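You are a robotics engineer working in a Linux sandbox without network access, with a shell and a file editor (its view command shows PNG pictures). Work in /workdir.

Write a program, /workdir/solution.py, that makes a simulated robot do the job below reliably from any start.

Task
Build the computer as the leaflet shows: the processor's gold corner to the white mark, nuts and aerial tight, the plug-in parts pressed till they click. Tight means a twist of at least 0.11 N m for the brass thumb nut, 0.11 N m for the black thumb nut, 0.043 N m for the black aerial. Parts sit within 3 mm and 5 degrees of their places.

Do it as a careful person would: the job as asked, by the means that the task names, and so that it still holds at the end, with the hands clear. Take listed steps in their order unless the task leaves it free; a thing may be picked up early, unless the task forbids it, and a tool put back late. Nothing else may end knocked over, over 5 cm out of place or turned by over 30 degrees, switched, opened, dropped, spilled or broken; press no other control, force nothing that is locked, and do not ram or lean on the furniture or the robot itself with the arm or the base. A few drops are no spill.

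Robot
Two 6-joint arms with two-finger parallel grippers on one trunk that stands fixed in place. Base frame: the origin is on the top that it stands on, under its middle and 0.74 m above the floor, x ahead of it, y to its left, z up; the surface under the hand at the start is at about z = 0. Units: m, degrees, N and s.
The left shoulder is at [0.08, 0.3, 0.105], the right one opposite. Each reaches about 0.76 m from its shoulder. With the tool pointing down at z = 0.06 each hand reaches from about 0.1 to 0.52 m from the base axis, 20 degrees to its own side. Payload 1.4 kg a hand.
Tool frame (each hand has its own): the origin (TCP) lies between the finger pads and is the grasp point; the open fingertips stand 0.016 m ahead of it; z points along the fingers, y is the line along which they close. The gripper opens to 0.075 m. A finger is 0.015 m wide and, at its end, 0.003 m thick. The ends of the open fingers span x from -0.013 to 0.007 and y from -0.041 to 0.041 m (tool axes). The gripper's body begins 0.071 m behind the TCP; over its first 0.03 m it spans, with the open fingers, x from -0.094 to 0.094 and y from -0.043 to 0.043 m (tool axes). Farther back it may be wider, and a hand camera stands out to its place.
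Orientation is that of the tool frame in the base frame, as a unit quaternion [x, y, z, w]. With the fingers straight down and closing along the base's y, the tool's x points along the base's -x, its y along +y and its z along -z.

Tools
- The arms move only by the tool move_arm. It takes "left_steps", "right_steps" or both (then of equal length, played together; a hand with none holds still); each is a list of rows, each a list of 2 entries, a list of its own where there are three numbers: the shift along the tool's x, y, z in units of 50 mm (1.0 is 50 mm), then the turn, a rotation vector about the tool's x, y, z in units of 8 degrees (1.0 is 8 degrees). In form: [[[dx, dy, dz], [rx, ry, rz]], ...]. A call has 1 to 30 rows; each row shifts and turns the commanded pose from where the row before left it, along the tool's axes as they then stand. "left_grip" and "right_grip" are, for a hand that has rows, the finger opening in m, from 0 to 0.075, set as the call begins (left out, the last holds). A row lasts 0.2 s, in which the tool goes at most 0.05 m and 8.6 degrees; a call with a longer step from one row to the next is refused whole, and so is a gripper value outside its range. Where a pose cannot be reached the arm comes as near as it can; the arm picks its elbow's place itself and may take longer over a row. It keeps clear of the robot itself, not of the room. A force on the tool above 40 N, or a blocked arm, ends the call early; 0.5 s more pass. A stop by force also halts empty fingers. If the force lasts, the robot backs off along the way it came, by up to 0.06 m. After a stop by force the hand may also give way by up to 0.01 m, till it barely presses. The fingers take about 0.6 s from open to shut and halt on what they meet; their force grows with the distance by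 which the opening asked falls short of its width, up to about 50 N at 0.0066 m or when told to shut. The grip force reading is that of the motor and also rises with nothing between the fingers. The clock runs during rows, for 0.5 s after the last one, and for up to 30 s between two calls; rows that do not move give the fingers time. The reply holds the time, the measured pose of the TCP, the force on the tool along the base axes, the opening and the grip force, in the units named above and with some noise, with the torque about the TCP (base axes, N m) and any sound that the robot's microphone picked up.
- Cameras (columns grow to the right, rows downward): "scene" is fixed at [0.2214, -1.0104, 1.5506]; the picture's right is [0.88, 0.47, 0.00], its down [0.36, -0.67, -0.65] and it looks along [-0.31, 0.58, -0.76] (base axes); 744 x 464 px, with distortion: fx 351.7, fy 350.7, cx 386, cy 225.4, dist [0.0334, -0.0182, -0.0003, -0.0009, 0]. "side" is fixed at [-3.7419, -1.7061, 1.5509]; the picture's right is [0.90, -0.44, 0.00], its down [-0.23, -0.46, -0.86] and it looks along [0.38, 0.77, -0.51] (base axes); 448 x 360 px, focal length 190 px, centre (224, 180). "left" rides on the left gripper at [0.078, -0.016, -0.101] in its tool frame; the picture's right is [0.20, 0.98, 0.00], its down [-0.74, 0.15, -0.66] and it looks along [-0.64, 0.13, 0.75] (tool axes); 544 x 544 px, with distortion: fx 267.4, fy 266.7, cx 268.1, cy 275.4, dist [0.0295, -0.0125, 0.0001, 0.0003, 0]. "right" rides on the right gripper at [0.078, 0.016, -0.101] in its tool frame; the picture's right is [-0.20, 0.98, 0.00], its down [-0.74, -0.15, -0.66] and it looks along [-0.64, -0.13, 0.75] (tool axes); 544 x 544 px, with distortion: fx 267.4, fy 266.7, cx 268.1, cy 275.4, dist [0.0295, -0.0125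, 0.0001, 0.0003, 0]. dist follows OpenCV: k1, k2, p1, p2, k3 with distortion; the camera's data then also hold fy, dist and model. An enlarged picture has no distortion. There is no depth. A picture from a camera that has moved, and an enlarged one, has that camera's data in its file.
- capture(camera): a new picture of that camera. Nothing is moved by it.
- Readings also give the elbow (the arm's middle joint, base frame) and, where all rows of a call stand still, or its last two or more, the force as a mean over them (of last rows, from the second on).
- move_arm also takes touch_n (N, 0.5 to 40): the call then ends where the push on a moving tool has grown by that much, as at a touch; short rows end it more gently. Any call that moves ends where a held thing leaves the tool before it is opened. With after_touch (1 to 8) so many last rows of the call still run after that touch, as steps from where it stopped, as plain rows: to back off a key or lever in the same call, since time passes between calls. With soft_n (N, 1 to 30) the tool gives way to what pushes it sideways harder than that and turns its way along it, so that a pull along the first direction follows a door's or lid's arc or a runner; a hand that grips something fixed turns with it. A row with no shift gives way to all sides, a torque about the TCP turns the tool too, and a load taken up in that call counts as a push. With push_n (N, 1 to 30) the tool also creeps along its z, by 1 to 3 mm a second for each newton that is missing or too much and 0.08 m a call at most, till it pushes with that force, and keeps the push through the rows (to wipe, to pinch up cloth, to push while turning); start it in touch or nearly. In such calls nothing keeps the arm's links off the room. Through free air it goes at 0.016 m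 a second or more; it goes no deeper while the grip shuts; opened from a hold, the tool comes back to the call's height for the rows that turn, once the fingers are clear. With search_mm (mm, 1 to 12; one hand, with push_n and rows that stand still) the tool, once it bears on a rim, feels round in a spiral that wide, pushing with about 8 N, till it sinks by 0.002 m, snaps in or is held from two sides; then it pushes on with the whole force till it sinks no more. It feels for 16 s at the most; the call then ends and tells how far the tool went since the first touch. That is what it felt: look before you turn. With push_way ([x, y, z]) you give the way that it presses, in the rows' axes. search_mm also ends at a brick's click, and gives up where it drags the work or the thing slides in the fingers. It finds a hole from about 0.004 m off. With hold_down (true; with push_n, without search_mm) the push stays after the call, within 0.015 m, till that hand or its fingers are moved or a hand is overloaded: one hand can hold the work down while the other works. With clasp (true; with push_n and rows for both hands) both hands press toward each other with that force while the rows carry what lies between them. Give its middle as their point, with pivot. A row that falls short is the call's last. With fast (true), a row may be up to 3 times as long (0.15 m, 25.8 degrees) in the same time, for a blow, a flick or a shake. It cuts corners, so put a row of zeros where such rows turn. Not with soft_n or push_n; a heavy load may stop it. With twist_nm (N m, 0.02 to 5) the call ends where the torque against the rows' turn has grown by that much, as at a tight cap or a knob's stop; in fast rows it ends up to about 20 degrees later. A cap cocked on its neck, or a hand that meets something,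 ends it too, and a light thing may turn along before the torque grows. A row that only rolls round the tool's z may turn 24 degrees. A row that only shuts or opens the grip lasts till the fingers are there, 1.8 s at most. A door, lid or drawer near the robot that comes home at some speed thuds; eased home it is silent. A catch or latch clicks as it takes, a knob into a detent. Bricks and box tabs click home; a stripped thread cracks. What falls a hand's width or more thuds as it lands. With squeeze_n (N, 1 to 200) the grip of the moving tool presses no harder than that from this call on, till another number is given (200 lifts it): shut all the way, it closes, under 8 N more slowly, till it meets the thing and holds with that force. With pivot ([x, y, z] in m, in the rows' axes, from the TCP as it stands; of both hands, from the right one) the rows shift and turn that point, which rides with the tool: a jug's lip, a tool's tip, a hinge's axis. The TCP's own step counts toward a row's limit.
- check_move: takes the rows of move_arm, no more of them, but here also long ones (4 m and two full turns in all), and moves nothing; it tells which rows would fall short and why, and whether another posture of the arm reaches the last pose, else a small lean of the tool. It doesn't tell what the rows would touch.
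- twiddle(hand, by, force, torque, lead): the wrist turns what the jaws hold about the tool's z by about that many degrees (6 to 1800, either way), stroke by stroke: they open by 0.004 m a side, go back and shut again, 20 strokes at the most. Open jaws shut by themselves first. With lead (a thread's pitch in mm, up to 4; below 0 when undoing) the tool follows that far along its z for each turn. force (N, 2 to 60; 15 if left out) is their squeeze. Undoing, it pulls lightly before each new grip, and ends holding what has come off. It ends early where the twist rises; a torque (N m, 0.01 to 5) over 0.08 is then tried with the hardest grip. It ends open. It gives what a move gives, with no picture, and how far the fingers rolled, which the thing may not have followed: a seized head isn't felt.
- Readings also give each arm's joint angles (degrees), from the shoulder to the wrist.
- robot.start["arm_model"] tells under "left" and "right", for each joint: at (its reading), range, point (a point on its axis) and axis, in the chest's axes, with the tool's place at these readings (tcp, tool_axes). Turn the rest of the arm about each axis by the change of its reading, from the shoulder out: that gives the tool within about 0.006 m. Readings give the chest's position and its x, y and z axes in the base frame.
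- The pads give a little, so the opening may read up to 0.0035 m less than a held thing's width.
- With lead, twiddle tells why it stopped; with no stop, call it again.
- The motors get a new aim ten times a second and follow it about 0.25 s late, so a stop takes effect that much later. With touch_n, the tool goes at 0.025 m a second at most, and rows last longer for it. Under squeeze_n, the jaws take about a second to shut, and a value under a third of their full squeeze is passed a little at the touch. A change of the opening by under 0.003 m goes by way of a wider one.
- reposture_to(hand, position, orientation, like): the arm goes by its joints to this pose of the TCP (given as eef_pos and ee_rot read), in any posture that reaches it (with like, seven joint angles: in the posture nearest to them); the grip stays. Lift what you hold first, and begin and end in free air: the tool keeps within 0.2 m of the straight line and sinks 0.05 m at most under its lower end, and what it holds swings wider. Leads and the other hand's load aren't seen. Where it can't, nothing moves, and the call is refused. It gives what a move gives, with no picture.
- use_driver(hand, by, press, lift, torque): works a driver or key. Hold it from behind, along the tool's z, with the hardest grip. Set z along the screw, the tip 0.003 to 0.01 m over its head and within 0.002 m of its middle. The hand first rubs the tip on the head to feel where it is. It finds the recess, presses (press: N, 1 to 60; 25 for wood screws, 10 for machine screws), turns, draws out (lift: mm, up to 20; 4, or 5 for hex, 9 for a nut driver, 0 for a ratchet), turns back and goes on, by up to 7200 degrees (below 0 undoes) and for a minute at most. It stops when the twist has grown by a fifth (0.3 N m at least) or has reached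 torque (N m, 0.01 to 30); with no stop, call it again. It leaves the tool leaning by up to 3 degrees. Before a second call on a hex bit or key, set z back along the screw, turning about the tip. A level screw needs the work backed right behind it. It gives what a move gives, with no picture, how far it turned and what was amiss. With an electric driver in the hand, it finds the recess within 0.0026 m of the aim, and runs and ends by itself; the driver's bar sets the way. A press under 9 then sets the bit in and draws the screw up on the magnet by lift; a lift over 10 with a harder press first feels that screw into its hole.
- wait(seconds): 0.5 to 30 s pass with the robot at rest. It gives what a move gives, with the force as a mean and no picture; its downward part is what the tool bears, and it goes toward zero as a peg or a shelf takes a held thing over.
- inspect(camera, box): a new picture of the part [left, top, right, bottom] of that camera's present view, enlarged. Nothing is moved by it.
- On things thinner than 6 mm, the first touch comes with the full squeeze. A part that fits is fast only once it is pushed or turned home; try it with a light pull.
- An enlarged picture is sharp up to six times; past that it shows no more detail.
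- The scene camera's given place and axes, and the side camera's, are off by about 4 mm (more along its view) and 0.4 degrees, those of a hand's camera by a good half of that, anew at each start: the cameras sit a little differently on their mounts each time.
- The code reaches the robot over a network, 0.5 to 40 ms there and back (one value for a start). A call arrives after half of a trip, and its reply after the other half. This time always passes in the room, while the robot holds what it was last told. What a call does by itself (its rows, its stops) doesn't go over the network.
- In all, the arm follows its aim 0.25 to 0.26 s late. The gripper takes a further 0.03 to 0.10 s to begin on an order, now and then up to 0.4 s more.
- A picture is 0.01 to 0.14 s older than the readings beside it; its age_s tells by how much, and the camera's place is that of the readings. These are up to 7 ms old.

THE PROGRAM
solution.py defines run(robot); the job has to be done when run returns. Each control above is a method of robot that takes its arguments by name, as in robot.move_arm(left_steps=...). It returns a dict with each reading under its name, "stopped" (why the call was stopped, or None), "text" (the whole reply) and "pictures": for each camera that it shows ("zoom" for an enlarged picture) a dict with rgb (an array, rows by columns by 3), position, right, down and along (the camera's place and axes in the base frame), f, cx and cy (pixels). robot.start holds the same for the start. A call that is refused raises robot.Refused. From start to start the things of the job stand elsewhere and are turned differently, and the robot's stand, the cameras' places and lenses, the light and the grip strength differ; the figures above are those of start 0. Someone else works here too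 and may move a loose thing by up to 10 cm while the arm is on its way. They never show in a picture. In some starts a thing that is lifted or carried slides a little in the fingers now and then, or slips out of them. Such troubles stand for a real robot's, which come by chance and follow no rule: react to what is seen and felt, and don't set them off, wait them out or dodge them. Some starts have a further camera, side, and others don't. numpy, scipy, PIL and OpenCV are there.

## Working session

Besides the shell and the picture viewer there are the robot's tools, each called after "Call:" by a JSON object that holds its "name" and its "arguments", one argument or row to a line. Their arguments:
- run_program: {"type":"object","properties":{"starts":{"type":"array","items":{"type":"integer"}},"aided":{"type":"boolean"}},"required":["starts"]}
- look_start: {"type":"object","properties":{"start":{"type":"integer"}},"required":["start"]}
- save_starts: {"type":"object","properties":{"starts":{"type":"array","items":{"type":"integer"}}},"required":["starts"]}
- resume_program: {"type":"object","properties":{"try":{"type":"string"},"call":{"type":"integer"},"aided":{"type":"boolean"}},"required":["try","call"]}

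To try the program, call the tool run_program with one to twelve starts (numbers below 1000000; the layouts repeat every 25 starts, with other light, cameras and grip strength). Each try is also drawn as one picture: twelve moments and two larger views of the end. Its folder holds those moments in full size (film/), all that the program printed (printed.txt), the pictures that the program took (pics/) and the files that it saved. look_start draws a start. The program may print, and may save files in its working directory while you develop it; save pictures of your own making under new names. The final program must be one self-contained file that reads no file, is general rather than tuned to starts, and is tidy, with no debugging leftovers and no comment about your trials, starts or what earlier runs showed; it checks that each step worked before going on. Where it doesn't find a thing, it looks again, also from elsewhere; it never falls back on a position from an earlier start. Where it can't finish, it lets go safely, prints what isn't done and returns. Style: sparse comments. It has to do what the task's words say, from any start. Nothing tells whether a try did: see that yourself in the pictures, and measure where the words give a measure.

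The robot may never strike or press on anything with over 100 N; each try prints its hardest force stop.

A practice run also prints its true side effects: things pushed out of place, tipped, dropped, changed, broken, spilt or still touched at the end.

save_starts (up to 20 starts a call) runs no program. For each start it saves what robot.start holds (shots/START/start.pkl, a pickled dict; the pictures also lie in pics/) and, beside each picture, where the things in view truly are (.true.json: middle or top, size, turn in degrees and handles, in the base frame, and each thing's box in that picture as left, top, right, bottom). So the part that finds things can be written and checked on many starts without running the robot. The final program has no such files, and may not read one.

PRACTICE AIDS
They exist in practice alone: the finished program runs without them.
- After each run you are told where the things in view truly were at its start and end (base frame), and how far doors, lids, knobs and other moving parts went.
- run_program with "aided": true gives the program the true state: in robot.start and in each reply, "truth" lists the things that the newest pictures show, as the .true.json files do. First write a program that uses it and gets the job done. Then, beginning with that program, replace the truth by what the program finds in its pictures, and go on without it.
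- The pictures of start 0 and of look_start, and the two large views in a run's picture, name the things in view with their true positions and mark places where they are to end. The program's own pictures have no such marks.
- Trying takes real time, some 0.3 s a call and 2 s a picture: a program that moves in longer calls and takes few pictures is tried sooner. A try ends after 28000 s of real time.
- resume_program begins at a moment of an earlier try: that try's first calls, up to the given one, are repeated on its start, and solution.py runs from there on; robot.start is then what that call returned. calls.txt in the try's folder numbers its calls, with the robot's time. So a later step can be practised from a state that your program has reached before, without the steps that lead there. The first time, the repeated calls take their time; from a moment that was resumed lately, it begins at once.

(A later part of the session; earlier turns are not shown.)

```bash
cd /workdir; cat src/f_arm.py
```

```text
# ---------------------------------------------------------------- arms

SLACK = np.array([0.6, 0.6, 0.08]) * DEG
DRAG = 1.0


class Trouble(Exception):
    """A step did not go as it should."""


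class Arm:
    def __init__(self, robot, side, things):
        self.robot, self.side, self.things = robot, side, things
        self.outward = 1 if side == "left" else -1
        self.chain = Chain(robot.start["arm_model"][side], np.array(robot.start["chest position"]))
        self.calibration = Calibration(self.chain)
        self.shift = np.eye(4)
        self.trim = np.zeros(6)
        self.heard = ""
        self.parked = False
        self.absorb(robot.start)
        self.command = self.joints.copy()
        picture = robot.start["pictures"][side]
        axes = Rotation.from_matrix(np.array([picture["right"], picture["down"], picture["along"]]).T)
        self.mount = inv(self.chain.forward(self.joints)) @ pose(picture["position"], axes.as_matrix())
        self.lens = View(picture, np.eye(4))

    def absorb(self, reply):
        reading = pose(reply[f"{self.side}_eef_pos"], Rotation.from_quat(reply[f"{self.side}_ee_rot"]).as_matrix())
        rounded = np.array(reply[f"{self.side}_joint angles"])[MOVING_JOINTS] * DEG
        exact = self.chain.inverse(reading, rounded)
        self.joints = rounded if exact is None else exact
        self.opening = reply[f"{self.side}_opening"]
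        self.force = np.array(reply[f"{self.side}_contact_force"])
        self.torque = np.array(reply[f"{self.side}_ft_torque"])
        self.heard += reply.get("text", "")
        self.refresh()

    def refresh(self):
        self.place = self.shift @ self.calibration.tool(self.joints)

    def load(self):
        return [thing for thing in self.things if thing.base is self]

    def surroundings(self, *without):
        return [thing for thing in self.things if thing.place is not None and thing.base is not self and thing not in without]

    def solve(self, tool, seed=None):
        joints = self.calibration.joints(inv(self.shift) @ tool, seed)
        return joints if joints is not None and self.chain.margin(joints) > 0 else None

    def eased(self, tool):
        """Joint angles for a pose, with the tool leaning outward as far as that takes."""
        axis = unit(np.cross(tool[:3, 3] - self.chain.points[0], UP))
        for lean in range(0, 75, 3):
            joints = self.solve(pose(tool[:3, 3], rot(axis * lean * DEG) @ tool[:3, :3]))
            if joints is not None and self.chain.margin(joints) > 1.5:
                return joints
        return None

    def between(self, stations, pace, swing=7):
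        """Joint angles through the stations, at most pace millimetres and swing degrees a row."""
        path = []
        for a, b in zip(stations, stations[1:]):
            speed = max(np.linalg.norm(self.chain.jacobian(joints)[:3] @ (b - a)) for joints in (a, (a + b) / 2, b))
            turn = max(np.linalg.norm(self.chain.jacobian(joints)[3:] @ (b - a)) for joints in (a, b))
            count = int(max(speed / MM / pace, turn / DEG / swing, np.abs(b - a).max() / DEG / (1.3 * swing))) + 1
            path += [a + (b - a) * (k + 1) / count for k in range(count)]
        return path

    def rows(self, path):
        poses = [self.chain.forward(joints) for joints in [self.command, *path]]
        steps = [twist_between(a, b) for a, b in zip(poses, poses[1:])]
        return {f"{self.side}_steps": [[(step[:3] / 0.05).round(6).tolist(), (step[3:] / DEG / 8).round(6).tolist()] for step in steps]}

    def allows(self, stations):
        """Whether the arm stays clear of the robot itself on its way through the stations."""
        path = self.between([self.command, *stations], 40, 20)
        path = path[::-1 - len(path) // 30][::-1]
        return "would meet" not in self.robot.check_move(**self.rows(path))["text"]

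    def send(self, stations, pace=30, rest=2, grip=None, **options):
        """Commands the joints through the stations."""
        path = self.between([self.command, *stations], pace, 21 if options.get("fast") else 7)
        path += [[self.command, *stations][-1]] * rest
        if grip is not None:
            options[f"{self.side}_grip"] = float(np.clip(grip * MM, 0, 0.075))
        while path:
            reply = self.robot.move_arm(**self.rows(path[:30]), **options)
            self.command, path = path[:30][-1], path[30:]
            self.absorb(reply)
            if reply["stopped"] or "out of reach" in reply["text"]:
                self.regain()
                path[:1] = self.between([self.command, *path[:1]], pace)
            for part in self.load():
                if self.opening < 3 * MM:
                    part.base = part.local = None
                    raise Trouble(f"the {part.name} slipped out of the fingers")
            if reply["stopped"] and (self.load() or "left the tool" not in reply["stopped"]):
                raise Trouble(f"the {self.side} arm was stopped")

    def regain(self):
        """Makes the commanded pose known again after a stop."""
        self.command, reading = self.joints, self.chain.forward(self.joints)
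        with contextlib.suppress(self.robot.Refused):
            self.absorb(self.robot.reposture_to(hand=self.side, position=reading[:3, 3].tolist(),
                                                orientation=Rotation.from_matrix(reading[:3, :3]).as_quat().tolist(),
                                                like=np.insert(self.joints / DEG, 2, 0).tolist()))

    def go(self, *tools, **options):
        """Moves in straight lines through the poses."""
        stations, last = [], self.shift @ self.calibration.tool(self.command - self.trim)
        for tool in tools:
            step = twist_between(last, tool)
            count = int(max(np.linalg.norm(step[:3]) / (10 * MM), np.linalg.norm(step[3:]) / (6.8 * DEG))) + 1
            for k in range(count):
                stations.append(self.solve(nudged(last, step * (k + 1) / count), (stations or [self.command])[-1]))
                if stations[-1] is None:
                    raise Trouble(f"the {self.side} arm cannot reach that far")
            last = tool
        self.send([joints + self.trim for joints in stations], **options)

    def grip(self, opening, **options):
        self.send([], rest=5, grip=opening, **options)

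    def climb(self, joints, height, straight=False):
        """Joint angles on the way up to a height, which unless straight bends away from the arm's own foot."""
        tool, stations = self.shift @ self.calibration.tool(joints), [joints]
        start, outward = tool[2, 3] / MM, (tool[:2, 3] - self.chain.points[0, :2]) / MM
        if start < height:
            for level in np.linspace(start, height, int((height - start) / 20) + 2)[1:]:
                aside = 0 if straight else np.clip(2 * (level - max(start, 60)), 0, max(190 - np.linalg.norm(outward), 0))
                stations.append(self.eased(at(*unit(outward) * aside, level - start) @ tool))
        return [station for station in stations if station is not None]

    def travel(self, tool, grip=None):
        """Goes up, over whatever is in the way, and down to the pose."""
        self.shift = np.eye(4)
        self.refresh()
        goal = self.solve(tool)
        goal = self.eased(tool) if goal is None else goal
        if goal is None:
            raise Trouble(f"the {self.side} arm cannot reach that far")
        points = np.vstack([hand_points(0.075)[::3], *(apply(part.local, part.shape.points) for part in self.load())])
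        for height in (90, 120, 150, 180, 220, 260):
            up, down = self.climb(self.joints, height), self.climb(goal, height)
            swept = np.vstack([apply(self.calibration.tool(joints), points) for joints in self.between([up[-1], down[-1]], 20)])
            if (swept[:, 2].min() > 60 * MM and clearance(swept, self.surroundings()) > 22
                    and self.allows([*up, down[-1]])):
                break
        self.trim = self.sag(goal) + self.strain(goal, -DRAG, PINCH)
        self.parked = False
        legs = [(up[1:], 0, None), (down[::-1], 3, grip)] if grip and up[1:] else [(up[1:] + down[::-1], 3, grip)]
        for stations, rest, opening in legs:
            self.send([joints + self.trim for joints in stations], rest=rest, grip=opening)

    def strain(self, joints, force, point):
        """The offsets of the joints' commands that exert an upward force at a point in the tool's axes."""
        lever = self.chain.forward(joints)[:3, :3] @ point
        return self.chain.jacobian(joints).T @ np.r_[UP, np.cross(lever, UP)] * force / STIFFNESS

    def sag(self, joints):
        return sum((self.strain(joints, part.weight, part.local[:3, 3]) for part in self.load()), np.zeros(6))

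    def steer(self, tool, point, free=True):
        """Trims the command so that a point in the tool's axes comes to rest where it would with the tool at this pose."""
        miss = apply(tool, point) - apply(self.place, point)
        turn = rotvec(tool[:3, :3] @ self.place[:3, :3].T)
        turn = (turn - turn.clip(-SLACK, SLACK)) * [free, free, 1]
        wanted = np.r_[miss.clip(-4 * MM, 4 * MM) * [1, 1, 0.8 * free] - np.cross(turn, self.place[:3, :3] @ point), turn]
        self.trim = (self.trim + 0.7 * np.linalg.solve(self.chain.jacobian(self.joints), wanted)).clip(-5 * DEG, 5 * DEG)
        return miss / MM

    def settle(self, tool, point, heights, free=True):
        """Comes down to a pose in small steps, which keeps the joints' friction on one side; returns the last miss."""
        for height in heights:
            self.go(raised(tool, height), pace=6, rest=1)
            miss = self.steer(raised(tool, height), point, free)
            note("  settle", height, -miss, -rotvec(tool[:3, :3] @ self.place[:3, :3].T) / DEG, self.force)
            if not free and miss[2] < -2:
                break
        return miss

    def arrive(self, tool, point, tolerance):
        """Comes to rest at a pose, as nearly as it can; returns the miss."""
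        miss = self.settle(tool, point, [0])
        for _ in range(7):
            if np.abs(miss).max() < tolerance:
                break
            if miss[2] > tolerance:
                self.go(raised(tool, 7), pace=6, rest=0)
            miss = self.settle(tool, point, [0])
        return np.abs(miss).max()

    def above(self, tool, point):
        return (apply(self.place, point) - apply(tool, point))[2] / MM

    def press(self, tool, point, force):
        """Pushes straight down at a point in the tool's axes; returns how far that stays above its place."""
        joints = self.solve(raised(tool, self.above(tool, point)), self.joints)
        self.send([joints + self.trim + self.strain(joints, -force, point)], pace=4, rest=1)
        note("  press", force, (apply(self.place, point) - apply(tool, point)) / MM, -rotvec(tool[:3, :3] @ self.place[:3, :3].T) / DEG, self.force)
        return self.above(tool, point)

    def look(self, points=None, box=None):
        """A view from the hand's camera, enlarged round the points if any are given."""
        camera = self.place @ self.mount
        if points is not None:
            size = len(self.lens.rgb)
            pixels = self.lens.pixels(apply(inv(camera), points)).clip(0, size)
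            half = np.clip(np.ptp(pixels, axis=0).max() / 2 + 25, 60, size / 2)
            middle = np.clip((pixels.min(0) + pixels.max(0)) / 2, half, size - half)
            box = np.r_[middle - half, middle + half].round().tolist() if half < 0.4 * size else None
        if box is None:
            view = View(self.robot.capture(camera=self.side)["pictures"][self.side], camera)
        else:
            view = View(self.robot.inspect(camera=self.side, box=box)["pictures"]["zoom"], camera)
        view.mask_hand(self.mount, self.opening)
        view.arm, view.joints = self, self.joints
        return view

    def learn(self, view, thing, fit):
        """Improves the calibration by a sight of a thing that stands level and still."""
        level = at(*fit.place[:2, 3] / MM, thing.height, yaw_of(fit.place))
        self.calibration.add(thing.name, level, spread(30, 30, 1, 0.1, 0.1, 10), view.joints,
                             self.mount @ inv(view.camera) @ fit.place, fit.info)
        self.refresh()

    def calibrate_mount(self):
        self.grip(60)
        view = View(self.robot.inspect(camera=self.side, box=[170, 190, 370, 390])["pictures"]["zoom"], np.eye(4))
        fit = fit_edges([view], finger_shape(self.opening), inv(self.mount), spread(2, 2, 2, 0.25, 0.25, 0.25), 7)
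        if fit.share > 0.4:
            self.mount = inv(fit.place)

    def viewpoint(self, point, distance, yaw, lean):
        """The tool's pose that puts a point in the part of the picture which the fingers leave free."""
        tool = hand_pose(0, 0, 0, yaw, lean)
        for _ in range(3):
            tool[:3, 3] = point - tool[:3, :3] @ apply(self.mount, unit(np.array([0, -0.5, 1])) * distance * MM)
            joints = self.eased(tool)
            tool = tool if joints is None else self.shift @ self.calibration.tool(joints)
        return tool

    def radius(self, point):
        return np.linalg.norm((point - self.chain.points[0])[:2]) / MM

    def bearing(self, point):
        return np.arctan2(*(point - self.chain.points[0])[1::-1]) / DEG

    def polar(self, radius, bearing, height, lean=0, twist=0):
        return pose(self.chain.points[0] * [1, 1, 0], rot(UP * bearing * DEG)) @ hand_pose(radius, 0, height, twist, lean)

    def park(self):
        if not self.parked:
            self.travel(self.polar(200, 40 * self.outward, 200, 12))
        self.parked = True
```

```bash
cd /workdir; cat src/d_vision.py src/d_vision2.py
```

```text
# ---------------------------------------------------------------- vision

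NOISE = 1.5
SCATTER = np.vstack([np.zeros(6), np.random.default_rng(0).normal(size=(199, 6))])


class View:
    """One picture, freed of distortion, with the camera's pose."""

    def __init__(self, picture, camera):
        self.camera, self.arm, self.joints = camera, None, None
        self.focal = np.array([picture["f"], picture.get("fy", picture["f"])], float)
        self.centre = np.array([picture["cx"], picture["cy"]], float)
        self.rgb = np.ascontiguousarray(picture["rgb"])
        if "dist" in picture:
            matrix = np.array([[self.focal[0], 0, self.centre[0]], [0, self.focal[1], self.centre[1]], [0, 0, 1]])
            maps = cv2.initUndistortRectifyMap(matrix, np.asarray(picture["dist"], float), None, matrix,
                                               self.rgb.shape[1::-1], cv2.CV_32FC1)
            self.rgb = cv2.remap(self.rgb, *maps, cv2.INTER_CUBIC, borderMode=cv2.BORDER_REPLICATE)
        self.image = cv2.GaussianBlur(self.rgb.astype(np.float32), (0, 0), 0.7)
        self.clear = np.zeros(self.rgb.shape[:2], np.uint8)
        self.clear[4:-4, 4:-4] = 1

    def mask_hand(self, mount, opening):
        hand = np.zeros_like(self.clear)
        for block in finger_blocks(opening):
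            cv2.fillConvexPoly(hand, cv2.convexHull(self.pixels(apply(inv(mount), block)).astype(np.int32)), 1)
        hand[max(0, int(self.centre[1] + 0.36 * self.focal[1])):] = 1
        size = 2 * int(3 + self.focal[0] / 200) + 1
        self.clear[cv2.dilate(hand, cv2.getStructuringElement(cv2.MORPH_ELLIPSE, (size, size))) > 0] = 0

    def pixels(self, local):
        return local[..., :2] / np.maximum(local[..., 2:], 0.005) * self.focal + self.centre

    def project(self, points):
        return self.pixels(apply(inv(self.camera), points))

    def shows(self, pixels):
        x = np.clip(pixels[..., 0], 0, self.clear.shape[1] - 1).astype(int)
        y = np.clip(pixels[..., 1], 0, self.clear.shape[0] - 1).astype(int)
        return self.clear[y, x] > 0

    def outline(self, shape, place, others=()):
        """The shape's edge points that are in sight, with their tangents, in its own frame."""
        eye = (inv(place) @ self.camera)[:3, 3]
        points = shape.edges(eye)
        keep = np.flatnonzero(self.shows(self.project(apply(place, points))))
        keep = keep[~shape.hides(eye, points[keep], -0.04 * MM)]
        for other in others:
            into = inv(other.place) @ place
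            keep = keep[~other.shape.hides(apply(into, eye), apply(into, points[keep]), 0.4 * MM)]
        return points[keep], shape.tangents[keep]

    def detail(self, shape, place, others):
        """How wholly and how steeply the view shows a thing, from 0 to 1."""
        eye = (inv(place) @ self.camera)[:3, 3]
        facing = np.sum(~shape.hides(eye, shape.edges(eye), -0.04 * MM))
        return (len(self.outline(shape, place, others)[0]) / max(facing, 1)) ** 2 * unit(eye)[2]

    def normals(self, place, points, tangents):
        pixels = self.project(apply(place, points))
        along = unit(self.project(apply(place, points + tangents * 1e-4)) - pixels)
        return pixels, along[:, ::-1] * [-1, 1]

    def steps(self, pixels, normals, reach, count=6):
        """The strongest steps in colour along each normal: their offsets and weights."""
        offsets = np.arange(-reach - 2, reach + 3)
        grid = pixels[:, None] + offsets[:, None] * normals[:, None]
        along = (normals[:, ::-1] * [-1, 1])[:, None]
        profile = sum(cv2.remap(self.image, (grid + k * along).astype(np.float32), None, cv2.INTER_LINEAR,
                                borderMode=cv2.BORDER_REPLICATE) for k in (-3, -1.5, 0, 1.5, 3)) / 5
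        slope = np.linalg.norm(profile[:, 2:] - profile[:, :-2], axis=2)
        before, here, after = slope[:, :-2], slope[:, 1:-1], slope[:, 2:]
        contrast = here / (6 + 0.05 * profile[:, 2:-2].mean(2))
        weight = np.where((here > before) & (here >= after), np.clip(contrast - 0.6, 0, None), 0)
        weight = weight / (weight + 1) * here / (cv2.dilate(here, np.ones((1, 7))) + 1e-6)
        where = offsets[2:-2] + 0.5 * (before - after) / np.minimum(before + after - 2 * here, -1e-6)
        best = np.argsort(-weight, axis=1)[:, :count]
        weight = np.take_along_axis(weight, best, 1)
        return np.where(weight > 0, np.take_along_axis(where, best, 1), 0), weight

    def jacobian(self, place, points, normals):
        """How the edge points move along their normals as the thing is nudged."""
        into = inv(self.camera) @ place
        local = apply(into, points)
        flat = normals * self.focal / local[:, 2:]
        pull = np.c_[flat, -(flat * local[:, :2]).sum(1) / local[:, 2]] @ into[:3, :3]
        return np.c_[pull, np.cross(points, pull)]


class Fit:
    """A fitted pose with its information matrix; of count edge points, share were found, merit more than by chance."""

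    def __init__(self, place, info=np.zeros((6, 6)), count=0, share=0.0, merit=0.0):
        self.place, self.info, self.count, self.share, self.merit, self.view = place, info, count, share, merit, None


def match(offsets, weights, moved, width):
    """Each edge point's likely offset among its candidates, and the trust in it."""
    likely = weights * np.exp(-0.5 * ((offsets - moved[..., None]) / width[:, None]).astype(np.float32).clip(-8, 8) ** 2)
    total = likely.sum(-1)
    return (likely * offsets).sum(-1) / (total + 1e-12), total / (total + 0.15)


def anneal(edges, prior, back, twists, shrinks):
    """Draws each of the twists toward the edges under ever narrower gates; returns them, the best first."""
    offsets, weights, jacobian, span = edges
    for shrink in shrinks:
        aim, trust = match(offsets, weights, twists @ jacobian.T, np.maximum(span * shrink, 0.8))
        weighted = jacobian.T * trust[:, None] / NOISE ** 2
        twists = np.linalg.solve(weighted @ jacobian + prior, weighted @ aim[..., None] + (prior @ back)[:, None])[..., 0]
    cost = ((twists - back) @ prior * (twists - back)).sum(1)
    return twists[np.argsort(cost / 250 - trust.mean(1))]


def fit_edges(views, shape, place, prior, reach, others=(), anchor=None):
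    """Moves a shape from place onto the edges in the views, looking up to reach (mm) aside."""
    anchor = place if anchor is None else anchor
    for scale in (1.0, 0.3, 0.0):
        parts = []
        for view in views:
            points, tangents = view.outline(shape, place, others)
            if len(points) > 3:
                pixels, normals = view.normals(place, points, tangents)
                depth = np.median(apply(inv(view.camera) @ place, points)[:, 2])
                span = float(np.clip(scale * reach * MM * view.focal[0] / depth, 2.5, 60))
                parts.append((*view.steps(pixels, normals, int(span) + 2), view.jacobian(place, points, normals),
                              np.full(len(points), span)))
        if not parts:
            return Fit(place)
        edges = offsets, weights, jacobian, span = [np.concatenate(part) for part in zip(*parts)]
        back, twists = twist_between(place, anchor), np.zeros((1, 6))
        if scale:
            scaled = jacobian / span[:, None]
            twists = SCATTER[:int(200 * scale)] @ np.linalg.inv(np.linalg.cholesky(prior + 9 * scaled.T @ scaled / len(span)))
            some = [part[::1 + len(span) // 150] for part in edges]
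            twists = anneal(some, prior, back, twists, (0.2, 0.15, 0.1))[:16]
        twist = anneal(edges, prior, back, twists, (0.1, 0.07, 0.05, 0.04, 0.03))[0]
        place = nudged(place, twist)
    trust = match(offsets, weights, jacobian @ twist + np.array([[0], [-3.2], [3.2]]), np.full(len(span), 0.8))[1]
    found = np.mean(trust > 0.4, axis=1)
    return Fit(place, (jacobian.T * trust[0]) @ jacobian / NOISE ** 2, len(span), found[0], found[0] - 0.4 * (found[1] + found[2]))


def is_warm(colours):
    return colours[..., 0] > 1.3 * colours[..., 2] + 4


def colour_share(view, shape, place):
    """How much of the shape's worst patch has the colour that it should."""
    worst = 1.0
    for colour, points in shape.paint:
        pixels = view.project(apply(place, points))
        pixels = pixels[view.shows(pixels) & ~shape.hides((inv(place) @ view.camera)[:3, 3], points, -0.1 * MM)].astype(int)
        seen = view.image[pixels[:, 1], pixels[:, 0]]
        bright = is_warm(seen) | (seen[:, 0] > 215)
        if len(seen):
            worst = min(worst, {"warm": bright, "plain": ~is_warm(seen), "dark": ~bright}[colour].mean())
    return worst


def evidence(views, height, corner, cell, size):
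    """Maps of a level plane: the strength of edges in eight directions, then the warm colour."""
    maps = np.zeros((9, *size), np.float32)
    for view in views:
        into, drop = inv(view.camera), view.camera[2, 3] - height
        plane = np.c_[into[:3, 1] * cell / 2, into[:3, 0] * cell / 2, apply(into, np.r_[corner - cell / 4, height])]
        warp = np.array([[view.focal[0], 0, view.centre[0]], [0, view.focal[1], view.centre[1]], [0, 0, 1]]) @ plane
        blurred = cv2.GaussianBlur(view.image, (0, 0), 0.2 * cell * view.focal[0] / max(drop, 0.05))
        flat = cv2.warpPerspective(np.dstack([blurred, view.clear.astype(np.float32)]), warp, (2 * size[1], 2 * size[0]),
                                   flags=cv2.INTER_LINEAR | cv2.WARP_INVERSE_MAP)
        flat = cv2.resize(flat, size[::-1], interpolation=cv2.INTER_AREA)
        x, y = np.ogrid[:size[0], :size[1]]
        x, y = corner[0] + x * cell - view.camera[0, 3], corner[1] + y * cell - view.camera[1, 3]
        steep = (np.hypot(x, y) < 1.8 * drop) & (x * view.camera[0, 2] + y * view.camera[1, 2] > drop * view.camera[2, 2])
        usable = cv2.erode(((flat[..., 3] > 0.99) & steep).astype(np.uint8), None)
        dx, dy = (cv2.Sobel(flat[..., :3], -1, *order, scale=0.25) for order in ((0, 1), (1, 0)))
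        xx, yy, xy = (dx * dx).sum(2), (dy * dy).sum(2), (dx * dy).sum(2)
        strength = usable * np.clip(np.sqrt(xx + yy) / (6 + 0.05 * flat[..., :3].mean(2)) - 0.5, 0, 1) / (xx + yy + 1e-6)
        for k in range(8):
            facing = (yy - xx) * np.cos(k * np.pi / 4) - 2 * xy * np.sin(k * np.pi / 4)
            maps[k] = np.maximum(maps[k], strength * (1.6 * facing - 0.5 * (xx + yy)))
        maps[8] = np.maximum(maps[8], usable * is_warm(flat))
    maps = np.array([cv2.dilate(layer, None) * 0.7 + layer * 0.3 for layer in maps.clip(0, 1)])
    maps[:8] -= 0.7 * cv2.blur(maps[:8].mean(0), (15, 15))
    return maps


def candidates(views, shape, height, area, count, taken):
    """Upright poses in the area at which the shape agrees best with the views, and their grain in millimetres."""
    radius = np.linalg.norm(shape.points[:, :2], axis=1).max()
    cell = max(radius / 25, 1.2 * MM)
    keep = np.flatnonzero((np.abs(shape.tangents[:, 2]) < 0.1) & ~shape.hides(9 * UP, shape.points, -0.01 * MM))
    keep = keep[np.unique(np.round(shape.points[keep] / cell / 2.5), axis=0, return_index=True)[1]]
    warm = np.vstack([np.zeros((0, 3))] + [patch[::3] for colour, patch in shape.paint if colour == "warm"])
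    points = np.vstack([shape.points[keep], warm])
    angles = np.arctan2(shape.tangents[keep, 1], shape.tangents[keep, 0]) / DEG
    levels = np.round(points[:, 2] / cell)
    common = sorted(set(levels), key=lambda level: -np.sum(levels == level))[:2]
    chosen = np.flatnonzero(np.isin(levels, common))
    chosen = evenly(chosen, min(len(chosen), 100))
    rim = int(radius / cell) + 2
    corner, inner = area[0] - rim * cell, np.ceil((area[1] - area[0]) / cell).astype(int)
    maps = {level: evidence(views, height + points[levels == level, 2].mean(), corner, cell, tuple(inner + 2 * rim))
            for level in common}
    free = np.ones(inner, np.float32)
    for thing in taken:
        cells = (apply(thing.place, thing.shape.points)[:, :2] - area[0]) / cell
        cv2.fillConvexPoly(free, cv2.convexHull(cells[:, ::-1].astype(np.int32)), 0)
    peaks = []
    for yaw in range(0, 360 if radius > 15 * MM else 1, 5):
        cells = np.round(points @ rot(UP * yaw * DEG).T / cell).astype(int) + rim
        ways = np.r_[np.round((angles + yaw) / 22.5) % 8, np.full(len(warm), 8)].astype(int)
        score = np.zeros(inner, np.float32)
        for (i, j, _), way, level in zip(cells[chosen], ways[chosen], levels[chosen]):
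            score += maps[level][way, i:i + inner[0], j:j + inner[1]]
        score *= free
        for _ in range(count):
            i, j = np.unravel_index(score.argmax(), score.shape)
            peaks.append((score[i, j], area[0] + np.array([i, j]) * cell, yaw))
            score[max(i - 5, 0):i + 6, max(j - 5, 0):j + 6] = 0
    best = []
    for _, spot, yaw in sorted(peaks, key=lambda peak: -peak[0]):
        if len(best) < count and all(np.linalg.norm(spot - other) > 4 * cell or abs(wrap(yaw - angle)) > 20 for other, angle in best):
            best.append((spot, yaw))
    return [at(*spot / MM, height / MM, yaw) for spot, yaw in best], cell / MM


def clues(view, tints, known):
    """Each pixel's distance from edges in eight directions that no known thing accounts for, then from the tints."""
    dx, dy = (cv2.Sobel(view.image, -1, *order, scale=0.25) for order in ((1, 0), (0, 1)))
    xx, yy, xy = (dx * dx).sum(2), (dy * dy).sum(2), (dx * dy).sum(2)
    strength, angle = 100 * np.sqrt(xx + yy) / (6 + 0.05 * view.image.mean(2)), np.arctan2(2 * xy, xx - yy) / 2
    edges = view.clear & cv2.Canny(np.int16(strength * np.cos(angle)), np.int16(strength * np.sin(angle)), 80, 130, L2gradient=True)
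    layers = [edges & (np.abs(wrap(angle / DEG - 22.5 * k, 180)) < 20) for k in range(8)]
    explained = np.zeros((8, *edges.shape), np.uint8)
    for thing in known:
        pixels, normals = view.normals(thing.place, *view.outline(thing.shape, thing.place))
        explained[np.int32(np.arctan2(*normals.T[::-1]) * 8 / np.pi + 8.5) % 8, *np.int32(pixels).T[::-1]] = 1
    layers = [layer > cv2.dilate(mask, np.ones((5, 5))) for layer, mask in zip(layers, explained)]
    colours = cv2.cvtColor(view.image / np.median(view.image.max(2)[view.clear > 0]), cv2.COLOR_RGB2HSV)
    colours[..., 0] = (colours[..., 0] + 30) % 360 - 30
    layers.append(cv2.medianBlur(view.clear & np.max([cv2.inRange(colours, *tint) for tint in tints], 0), 5) > 0)
    return np.array([cv2.distanceTransform(np.uint8(~layer), cv2.DIST_L2, 3) for layer in layers])


class Hunt:
    """The search for a thing that may lie in any way, in several views at once."""

    def __init__(self, views, shape, known):
        self.views, self.shape, self.random = views, shape, np.random.default_rng(0)
        self.clues = [clues(view, shape.tints, known) for view in views]
        self.sides = unit(self.random.normal(size=(200, 3))).astype(np.float32)
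        points, tangents = [], []
        for eye in shape.centre + 0.25 * self.sides:
            edges = shape.edges(eye)
            keep = evenly(np.flatnonzero(~shape.hides(eye, edges, -0.04 * MM)), 48)
            points.append(np.vstack([edges[keep], shape.body]) - shape.centre)
            tangents.append(np.vstack([shape.tangents[keep], 0 * shape.body]))
        self.points, self.tangents = (np.float32(part).transpose(0, 2, 1) for part in (points, tangents))

    def nearness(self, index, local, layers, tolerance):
        view, maps = self.views[index], self.clues[index]
        scale = np.float32(view.focal[0]) / np.maximum(local[:, 2], np.float32(0.02))
        x, y = (np.int32(local[:, k] * scale + np.float32(view.centre[k] + 0.5)).clip(0, len(view.clear) - 1) for k in (0, 1))
        return np.maximum(1 - maps[layers, y, x] / (scale * np.float32(tolerance) + 1), 0)

    def score(self, turns, centres, tolerance, stride=1):
        total = 0
        for index, view in enumerate(self.views):
            into, middle = np.float32(view.camera[:3, :3].T @ turns), np.float32(apply(inv(view.camera), centres))
            side = (np.einsum("pi,pij->pj", middle, into) @ self.sides.T).argmin(1)
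            local, along = into @ self.points[..., ::stride][side] + middle[..., None], into @ self.tangents[..., ::stride][side]
            dx, dy = (along[:, k] * local[:, 2] - along[:, 2] * local[:, k] for k in (0, 1))
            layers = np.int32(np.arctan2(dx, -dy) * np.float32(8 / np.pi) + np.float32(8.5)) & 7
            layers[:, 48 // stride:] = 8
            near = self.nearness(index, local, layers, tolerance)
            total += near[:, :48 // stride].mean(1) * (1 + near[:, 48 // stride:].mean(1))
        return total / len(self.views) / 2

    def guesses(self, point, count):
        """Random poses round a point, at places that have the right colour."""
        radius = self.shape.radius
        centres = self.random.uniform((-0.2, -0.2, 0), (0.2, 0.2, 1), (10 * count, 3))
        centres = np.c_[centres[:, :2] + point[:2], centres[:, 2] ** 2 * (0.07 + radius / 2)]
        colour = sum(self.nearness(index, apply(inv(view.camera), centres), 8, radius / 2) for index, view in enumerate(self.views))
        weights = colour ** 5 + 1e-9
        centres = self.random.choice(centres, count, p=weights / weights.sum())
        turns = Rotation.random(count, self.random).as_matrix()
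        lowest = (turns[:, 2] @ (evenly(self.shape.points, 40) - self.shape.centre).T).min(1) + centres[:, 2]
        return turns[lowest > -radius / 5], centres[lowest > -radius / 5]

    def poses(self, point, count):
        """The poses round a point that agree best with the views, climbing from many guesses."""
        radius, found = self.shape.radius, []
        for _ in range(30):
            turns, centres = self.guesses(point, 20000)
            best = np.argsort(-self.score(turns, centres, radius / 5, 2))[:80]
            found.append((turns[best], centres[best]))
        turns, centres = map(np.concatenate, zip(*found))
        for share, kept in zip(np.geomspace(0.2, 0.03, 10), np.geomspace(1500, 100, 10).astype(int)):
            tolerance = share * radius + 0.7 * MM
            scores = self.score(turns, centres, tolerance)
            for _ in range(30):
                steps = self.random.normal(size=(len(turns), 6)) * self.random.random((len(turns), 6)) ** 2 * share
                tried = Rotation.from_rotvec(2 * steps[:, 3:]).as_matrix() @ turns, centres + steps[:, :3] * radius
                score = self.score(*tried, tolerance)
                better = score > scores
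                turns[better], centres[better], scores[better] = tried[0][better], tried[1][better], score[better]
            best = np.argsort(-scores)[:kept]
            turns, centres = turns[best], centres[best]
        places = []
        for centre, turn in zip(centres, turns):
            place = pose(centre, turn) @ pose(-self.shape.centre)
            if len(places) < count and not any(self.shape.coincides(place, other) for other in places):
                places.append(place)
        return places
```

```bash
cd /workdir; cat dev/t_plan.py dev/t_dbg.py dev/x_drop.py dev/build.py
```

```text
from u import *
import u,sys,time
FakeRobot.check_move=lambda s,**k:{'text':''}
N=[]; u.note=lambda *a:N.append(a)
D=pickle.load(open("/workdir/tmp/drops.pkl","rb")); k=int(sys.argv[1])
for i,P in pickle.load(open(f'/workdir/tmp/hunt{k}.pkl','rb')):
    if len(sys.argv)>2 and str(i) not in sys.argv[2:] or i in (47,57,63,22,7,46,34,61) or D[i]['tilt']<5: continue
    d=D[i]; vs=views(d['run'],d['calls']); job=Job(FakeRobot())
    for t,(n,p,h) in zip(job.things,vs[0].things): t.put(p)
    name,arm,part,h,base,seat=[s[:6] for s in job.steps() if s[2].name==d['name'] and s[2].place is None][-1]
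    part.put(part.shape.rested(job.identify(vs,part,P[:1])[0].place)); t=time.time(); out=[]
    if h.turns: h=dataclasses.replace(h,leans=h.leans[3:4])
    for _ in range(6):
        try: grip,start,end=job.plan(arm,part,h,base.place@seat)
        except Trouble: out.append('NONE'); break
        T=start@grip.tool; up=lambda p:'xyz'[np.abs(p[2,:3]).argmax()].upper() if p[2,np.abs(p[2,:3]).argmax()]>0 else 'xyz'[np.abs(p[2,:3]).argmax()]
        out.append(f"[{N[-1][2].sum():.0f}/{N[-1][2][0]:.0f} n{N[-1][-2]}] {up(start)} w{grip.width:g} t{np.arccos(-.99999*T[2,2])/DEG:.0f}"+('' if end.final else f">{np.arccos(-.99999*(end.place@grip.tool)[2,2])/DEG:.0f} {'well' if end.base else ''}"))
        if end.final: break
        part.put(end.place,end.base)
    print(i,d['name'][:7],d['tilt'],' '.join(out),round(time.time()-t),'s',flush=True)
from u import *
import u,sys,time
FakeRobot.check_move=lambda s,**k:{'text':''}
D=pickle.load(open("/workdir/tmp/drops.pkl","rb")); H=dict(pickle.load(open(f'/workdir/tmp/hunt0.pkl','rb'))+pickle.load(open(f'/workdir/tmp/hunt1.pkl','rb')))
def setup(i):
    d=D[i]; vs=views(d['run'],d['calls']); job=Job(FakeRobot())
    for t,(n,p,h) in zip(job.things,vs[0].things): t.put(p)
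    name,arm,part,h,base,seat=[s[:6] for s in job.steps() if s[2].name==d['name'] and s[2].place is None][-1]
    part.put(part.shape.rested(job.identify(vs,part,H[i][:1])[0].place))
    return job,arm,part,h,base,seat


def _seed(job): return int(abs(job.left.robot.start['pictures']['scene']['position'][0]) * 1e4)
def x_probe(job, bearing):
    import re
    arm = job.right; R = job.right.robot._r
    arm.travel(arm.polar(220, bearing, 120), grip=30)
    for lean in (-44, -36, -28, -20, -10, 0, 20, 45):
        for twist in range(-120, 121, 20):
            ok = lambda q: q is not None and arm.chain.margin(q) > 0.5
            rs = [r for r in range(200, 49, -6) if ok(arm.chain.inverse(arm.polar(r, bearing, 14.5, lean, twist)))]
            if len(rs) < 3: continue
            poses = [arm.chain.forward(arm.command)] + [arm.polar(r, bearing, 14.5, lean, twist) for r in rs]
            rows = [[(step[:3] / 0.05).round(6).tolist(), (step[3:] / DEG / 8).round(6).tolist()] for step in [twist_between(a, b) for a, b in zip(poses, poses[1:])]]
            keep('self', bearing=bearing, lean=lean, twist=twist, out=[(rs, R.check_move(right_steps=rows)['text'])])
def drop_on_way(job, arm, part, fraction):
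    send = arm.send
    def cut(stations, **k):
        del arm.send
        path = arm.between([arm.command, *stations], 30)
        arm.send(path[:max(2, int(len(path) * fraction))], rest=0)
        note('DROP', part.name, tp(part.place)); keep('drop', name=part.name, place=part.place)
        part.base = part.local = None
        arm.grip(arm.opening / MM + 8, squeeze_n=200)
        raise Trouble(f"the {part.name} slipped out of the fingers")
    arm.send = cut
def x_drop(job):
    rng = np.random.default_rng(_seed(job))
    job.survey()
    steps = {s[0]: s[1:6] for s in _steps(job)}
    job.perform(*steps['main board'])
    group = [('first memory stick', 'first disk', 'aerial'), ('network card', 'boot stick', 'first memory stick'), ('second disk', 'network card', 'aerial'), ('first disk', 'boot stick', 'aerial', 'second memory stick')][_seed(job) % 4]
    for name in (*group, 'brass nut B', 'far black nut', *rng.choice(['processor', 'heat sink', 'fan'], 2, replace=False)):
        arm, part, handling, base, seats = steps[name]
        note('=====', name, _TIME[0])
        try:
            goal = job.pick(arm, part, dataclasses.replace(handling, leans=handling.leans[1:2]) if handling.turns else handling, [] if handling.turns else [base.place @ s for s in seats])
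        except Trouble as t:
            note('SKIP', str(t)); job.let_go(arm, part, handling); continue
        if handling.turns:
            part.local = part.local @ at(yaw=yaw_of(inv(part.local))); goal = base.place @ seats[0] @ at(yaw=60)
        drop_on_way(job, arm, part, rng.uniform(0.1, 0.75))
        with contextlib.suppress(Trouble):
            arm.travel(raised(goal @ inv(part.local), handling.rise + 16))
        point = arm.place[:3, 3] * [1, 1, 0]
        for twist, lean in ((0, 0), (0, 25), (70, 5), (-70, 5)):
            with contextlib.suppress(Trouble):
                arm.travel(arm.viewpoint(point, 250, arm.bearing(point) + twist, lean), grip=75)
                arm.look(); note('dropview')
    raise SystemError
"""build.py [--from RUN:stepname] [--x file] step step ..."""
import sys,glob,pickle,base64,copy
a=sys.argv[1:]; state=None; extra=''
def stream(path):
    out=[]
    with open(path,'rb') as f:
        while True:
            try: out.append(pickle.load(f))
            except EOFError: return out
while a and a[0].startswith('--'):
    if a[0]=='--x': extra=open(a[1]).read()
    else:
        run,name=a[1].split(':'); d=sorted(glob.glob(f'/workdir/runs/{run}'))[-1]
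        state=[k for k in stream(d+'/keep.pkl') if k['tag']=='state' and k['name'].startswith(name)][0]['state']
        st=stream(d+'/calls.pkl')[0][3]
        if st['t']>0:
            line=[l for l in open(d+'/solution.py') if l.startswith('_STATE =')][0]; st=pickle.loads(base64.b64decode(line.split("'")[1]))['start']
        state['start']=st; print('resume',d.split('/')[-1],'call',state['call'])
    a=a[2:]
s=''.join(open(f).read() for f in sorted(glob.glob('/workdir/src/[a-y]_*.py')))+open('/workdir/dev/logger.py').read()+extra
if a and '=' in a[0]:
    a={(tuple(pickle.load(open(f'/workdir/shots/{n}/start.pkl','rb'))['pictures']['scene']['position'])[0] if n else None):x.split('=')[1].split(',') for x in a for n in x.split('=')[0].split(',')}
    a={(round(float(k),4) if k else k):v for k,v in a.items()}
s+=f"\n_ONLY = {a!r}\n_STATE = "+(f"_pickle.loads(_b64.b64decode({base64.b64encode(pickle.dumps(state)).decode()!r}))" if state else 'None')+'\n'
open('/workdir/solution.py','w').write(s); compile(s,'s','exec')
```

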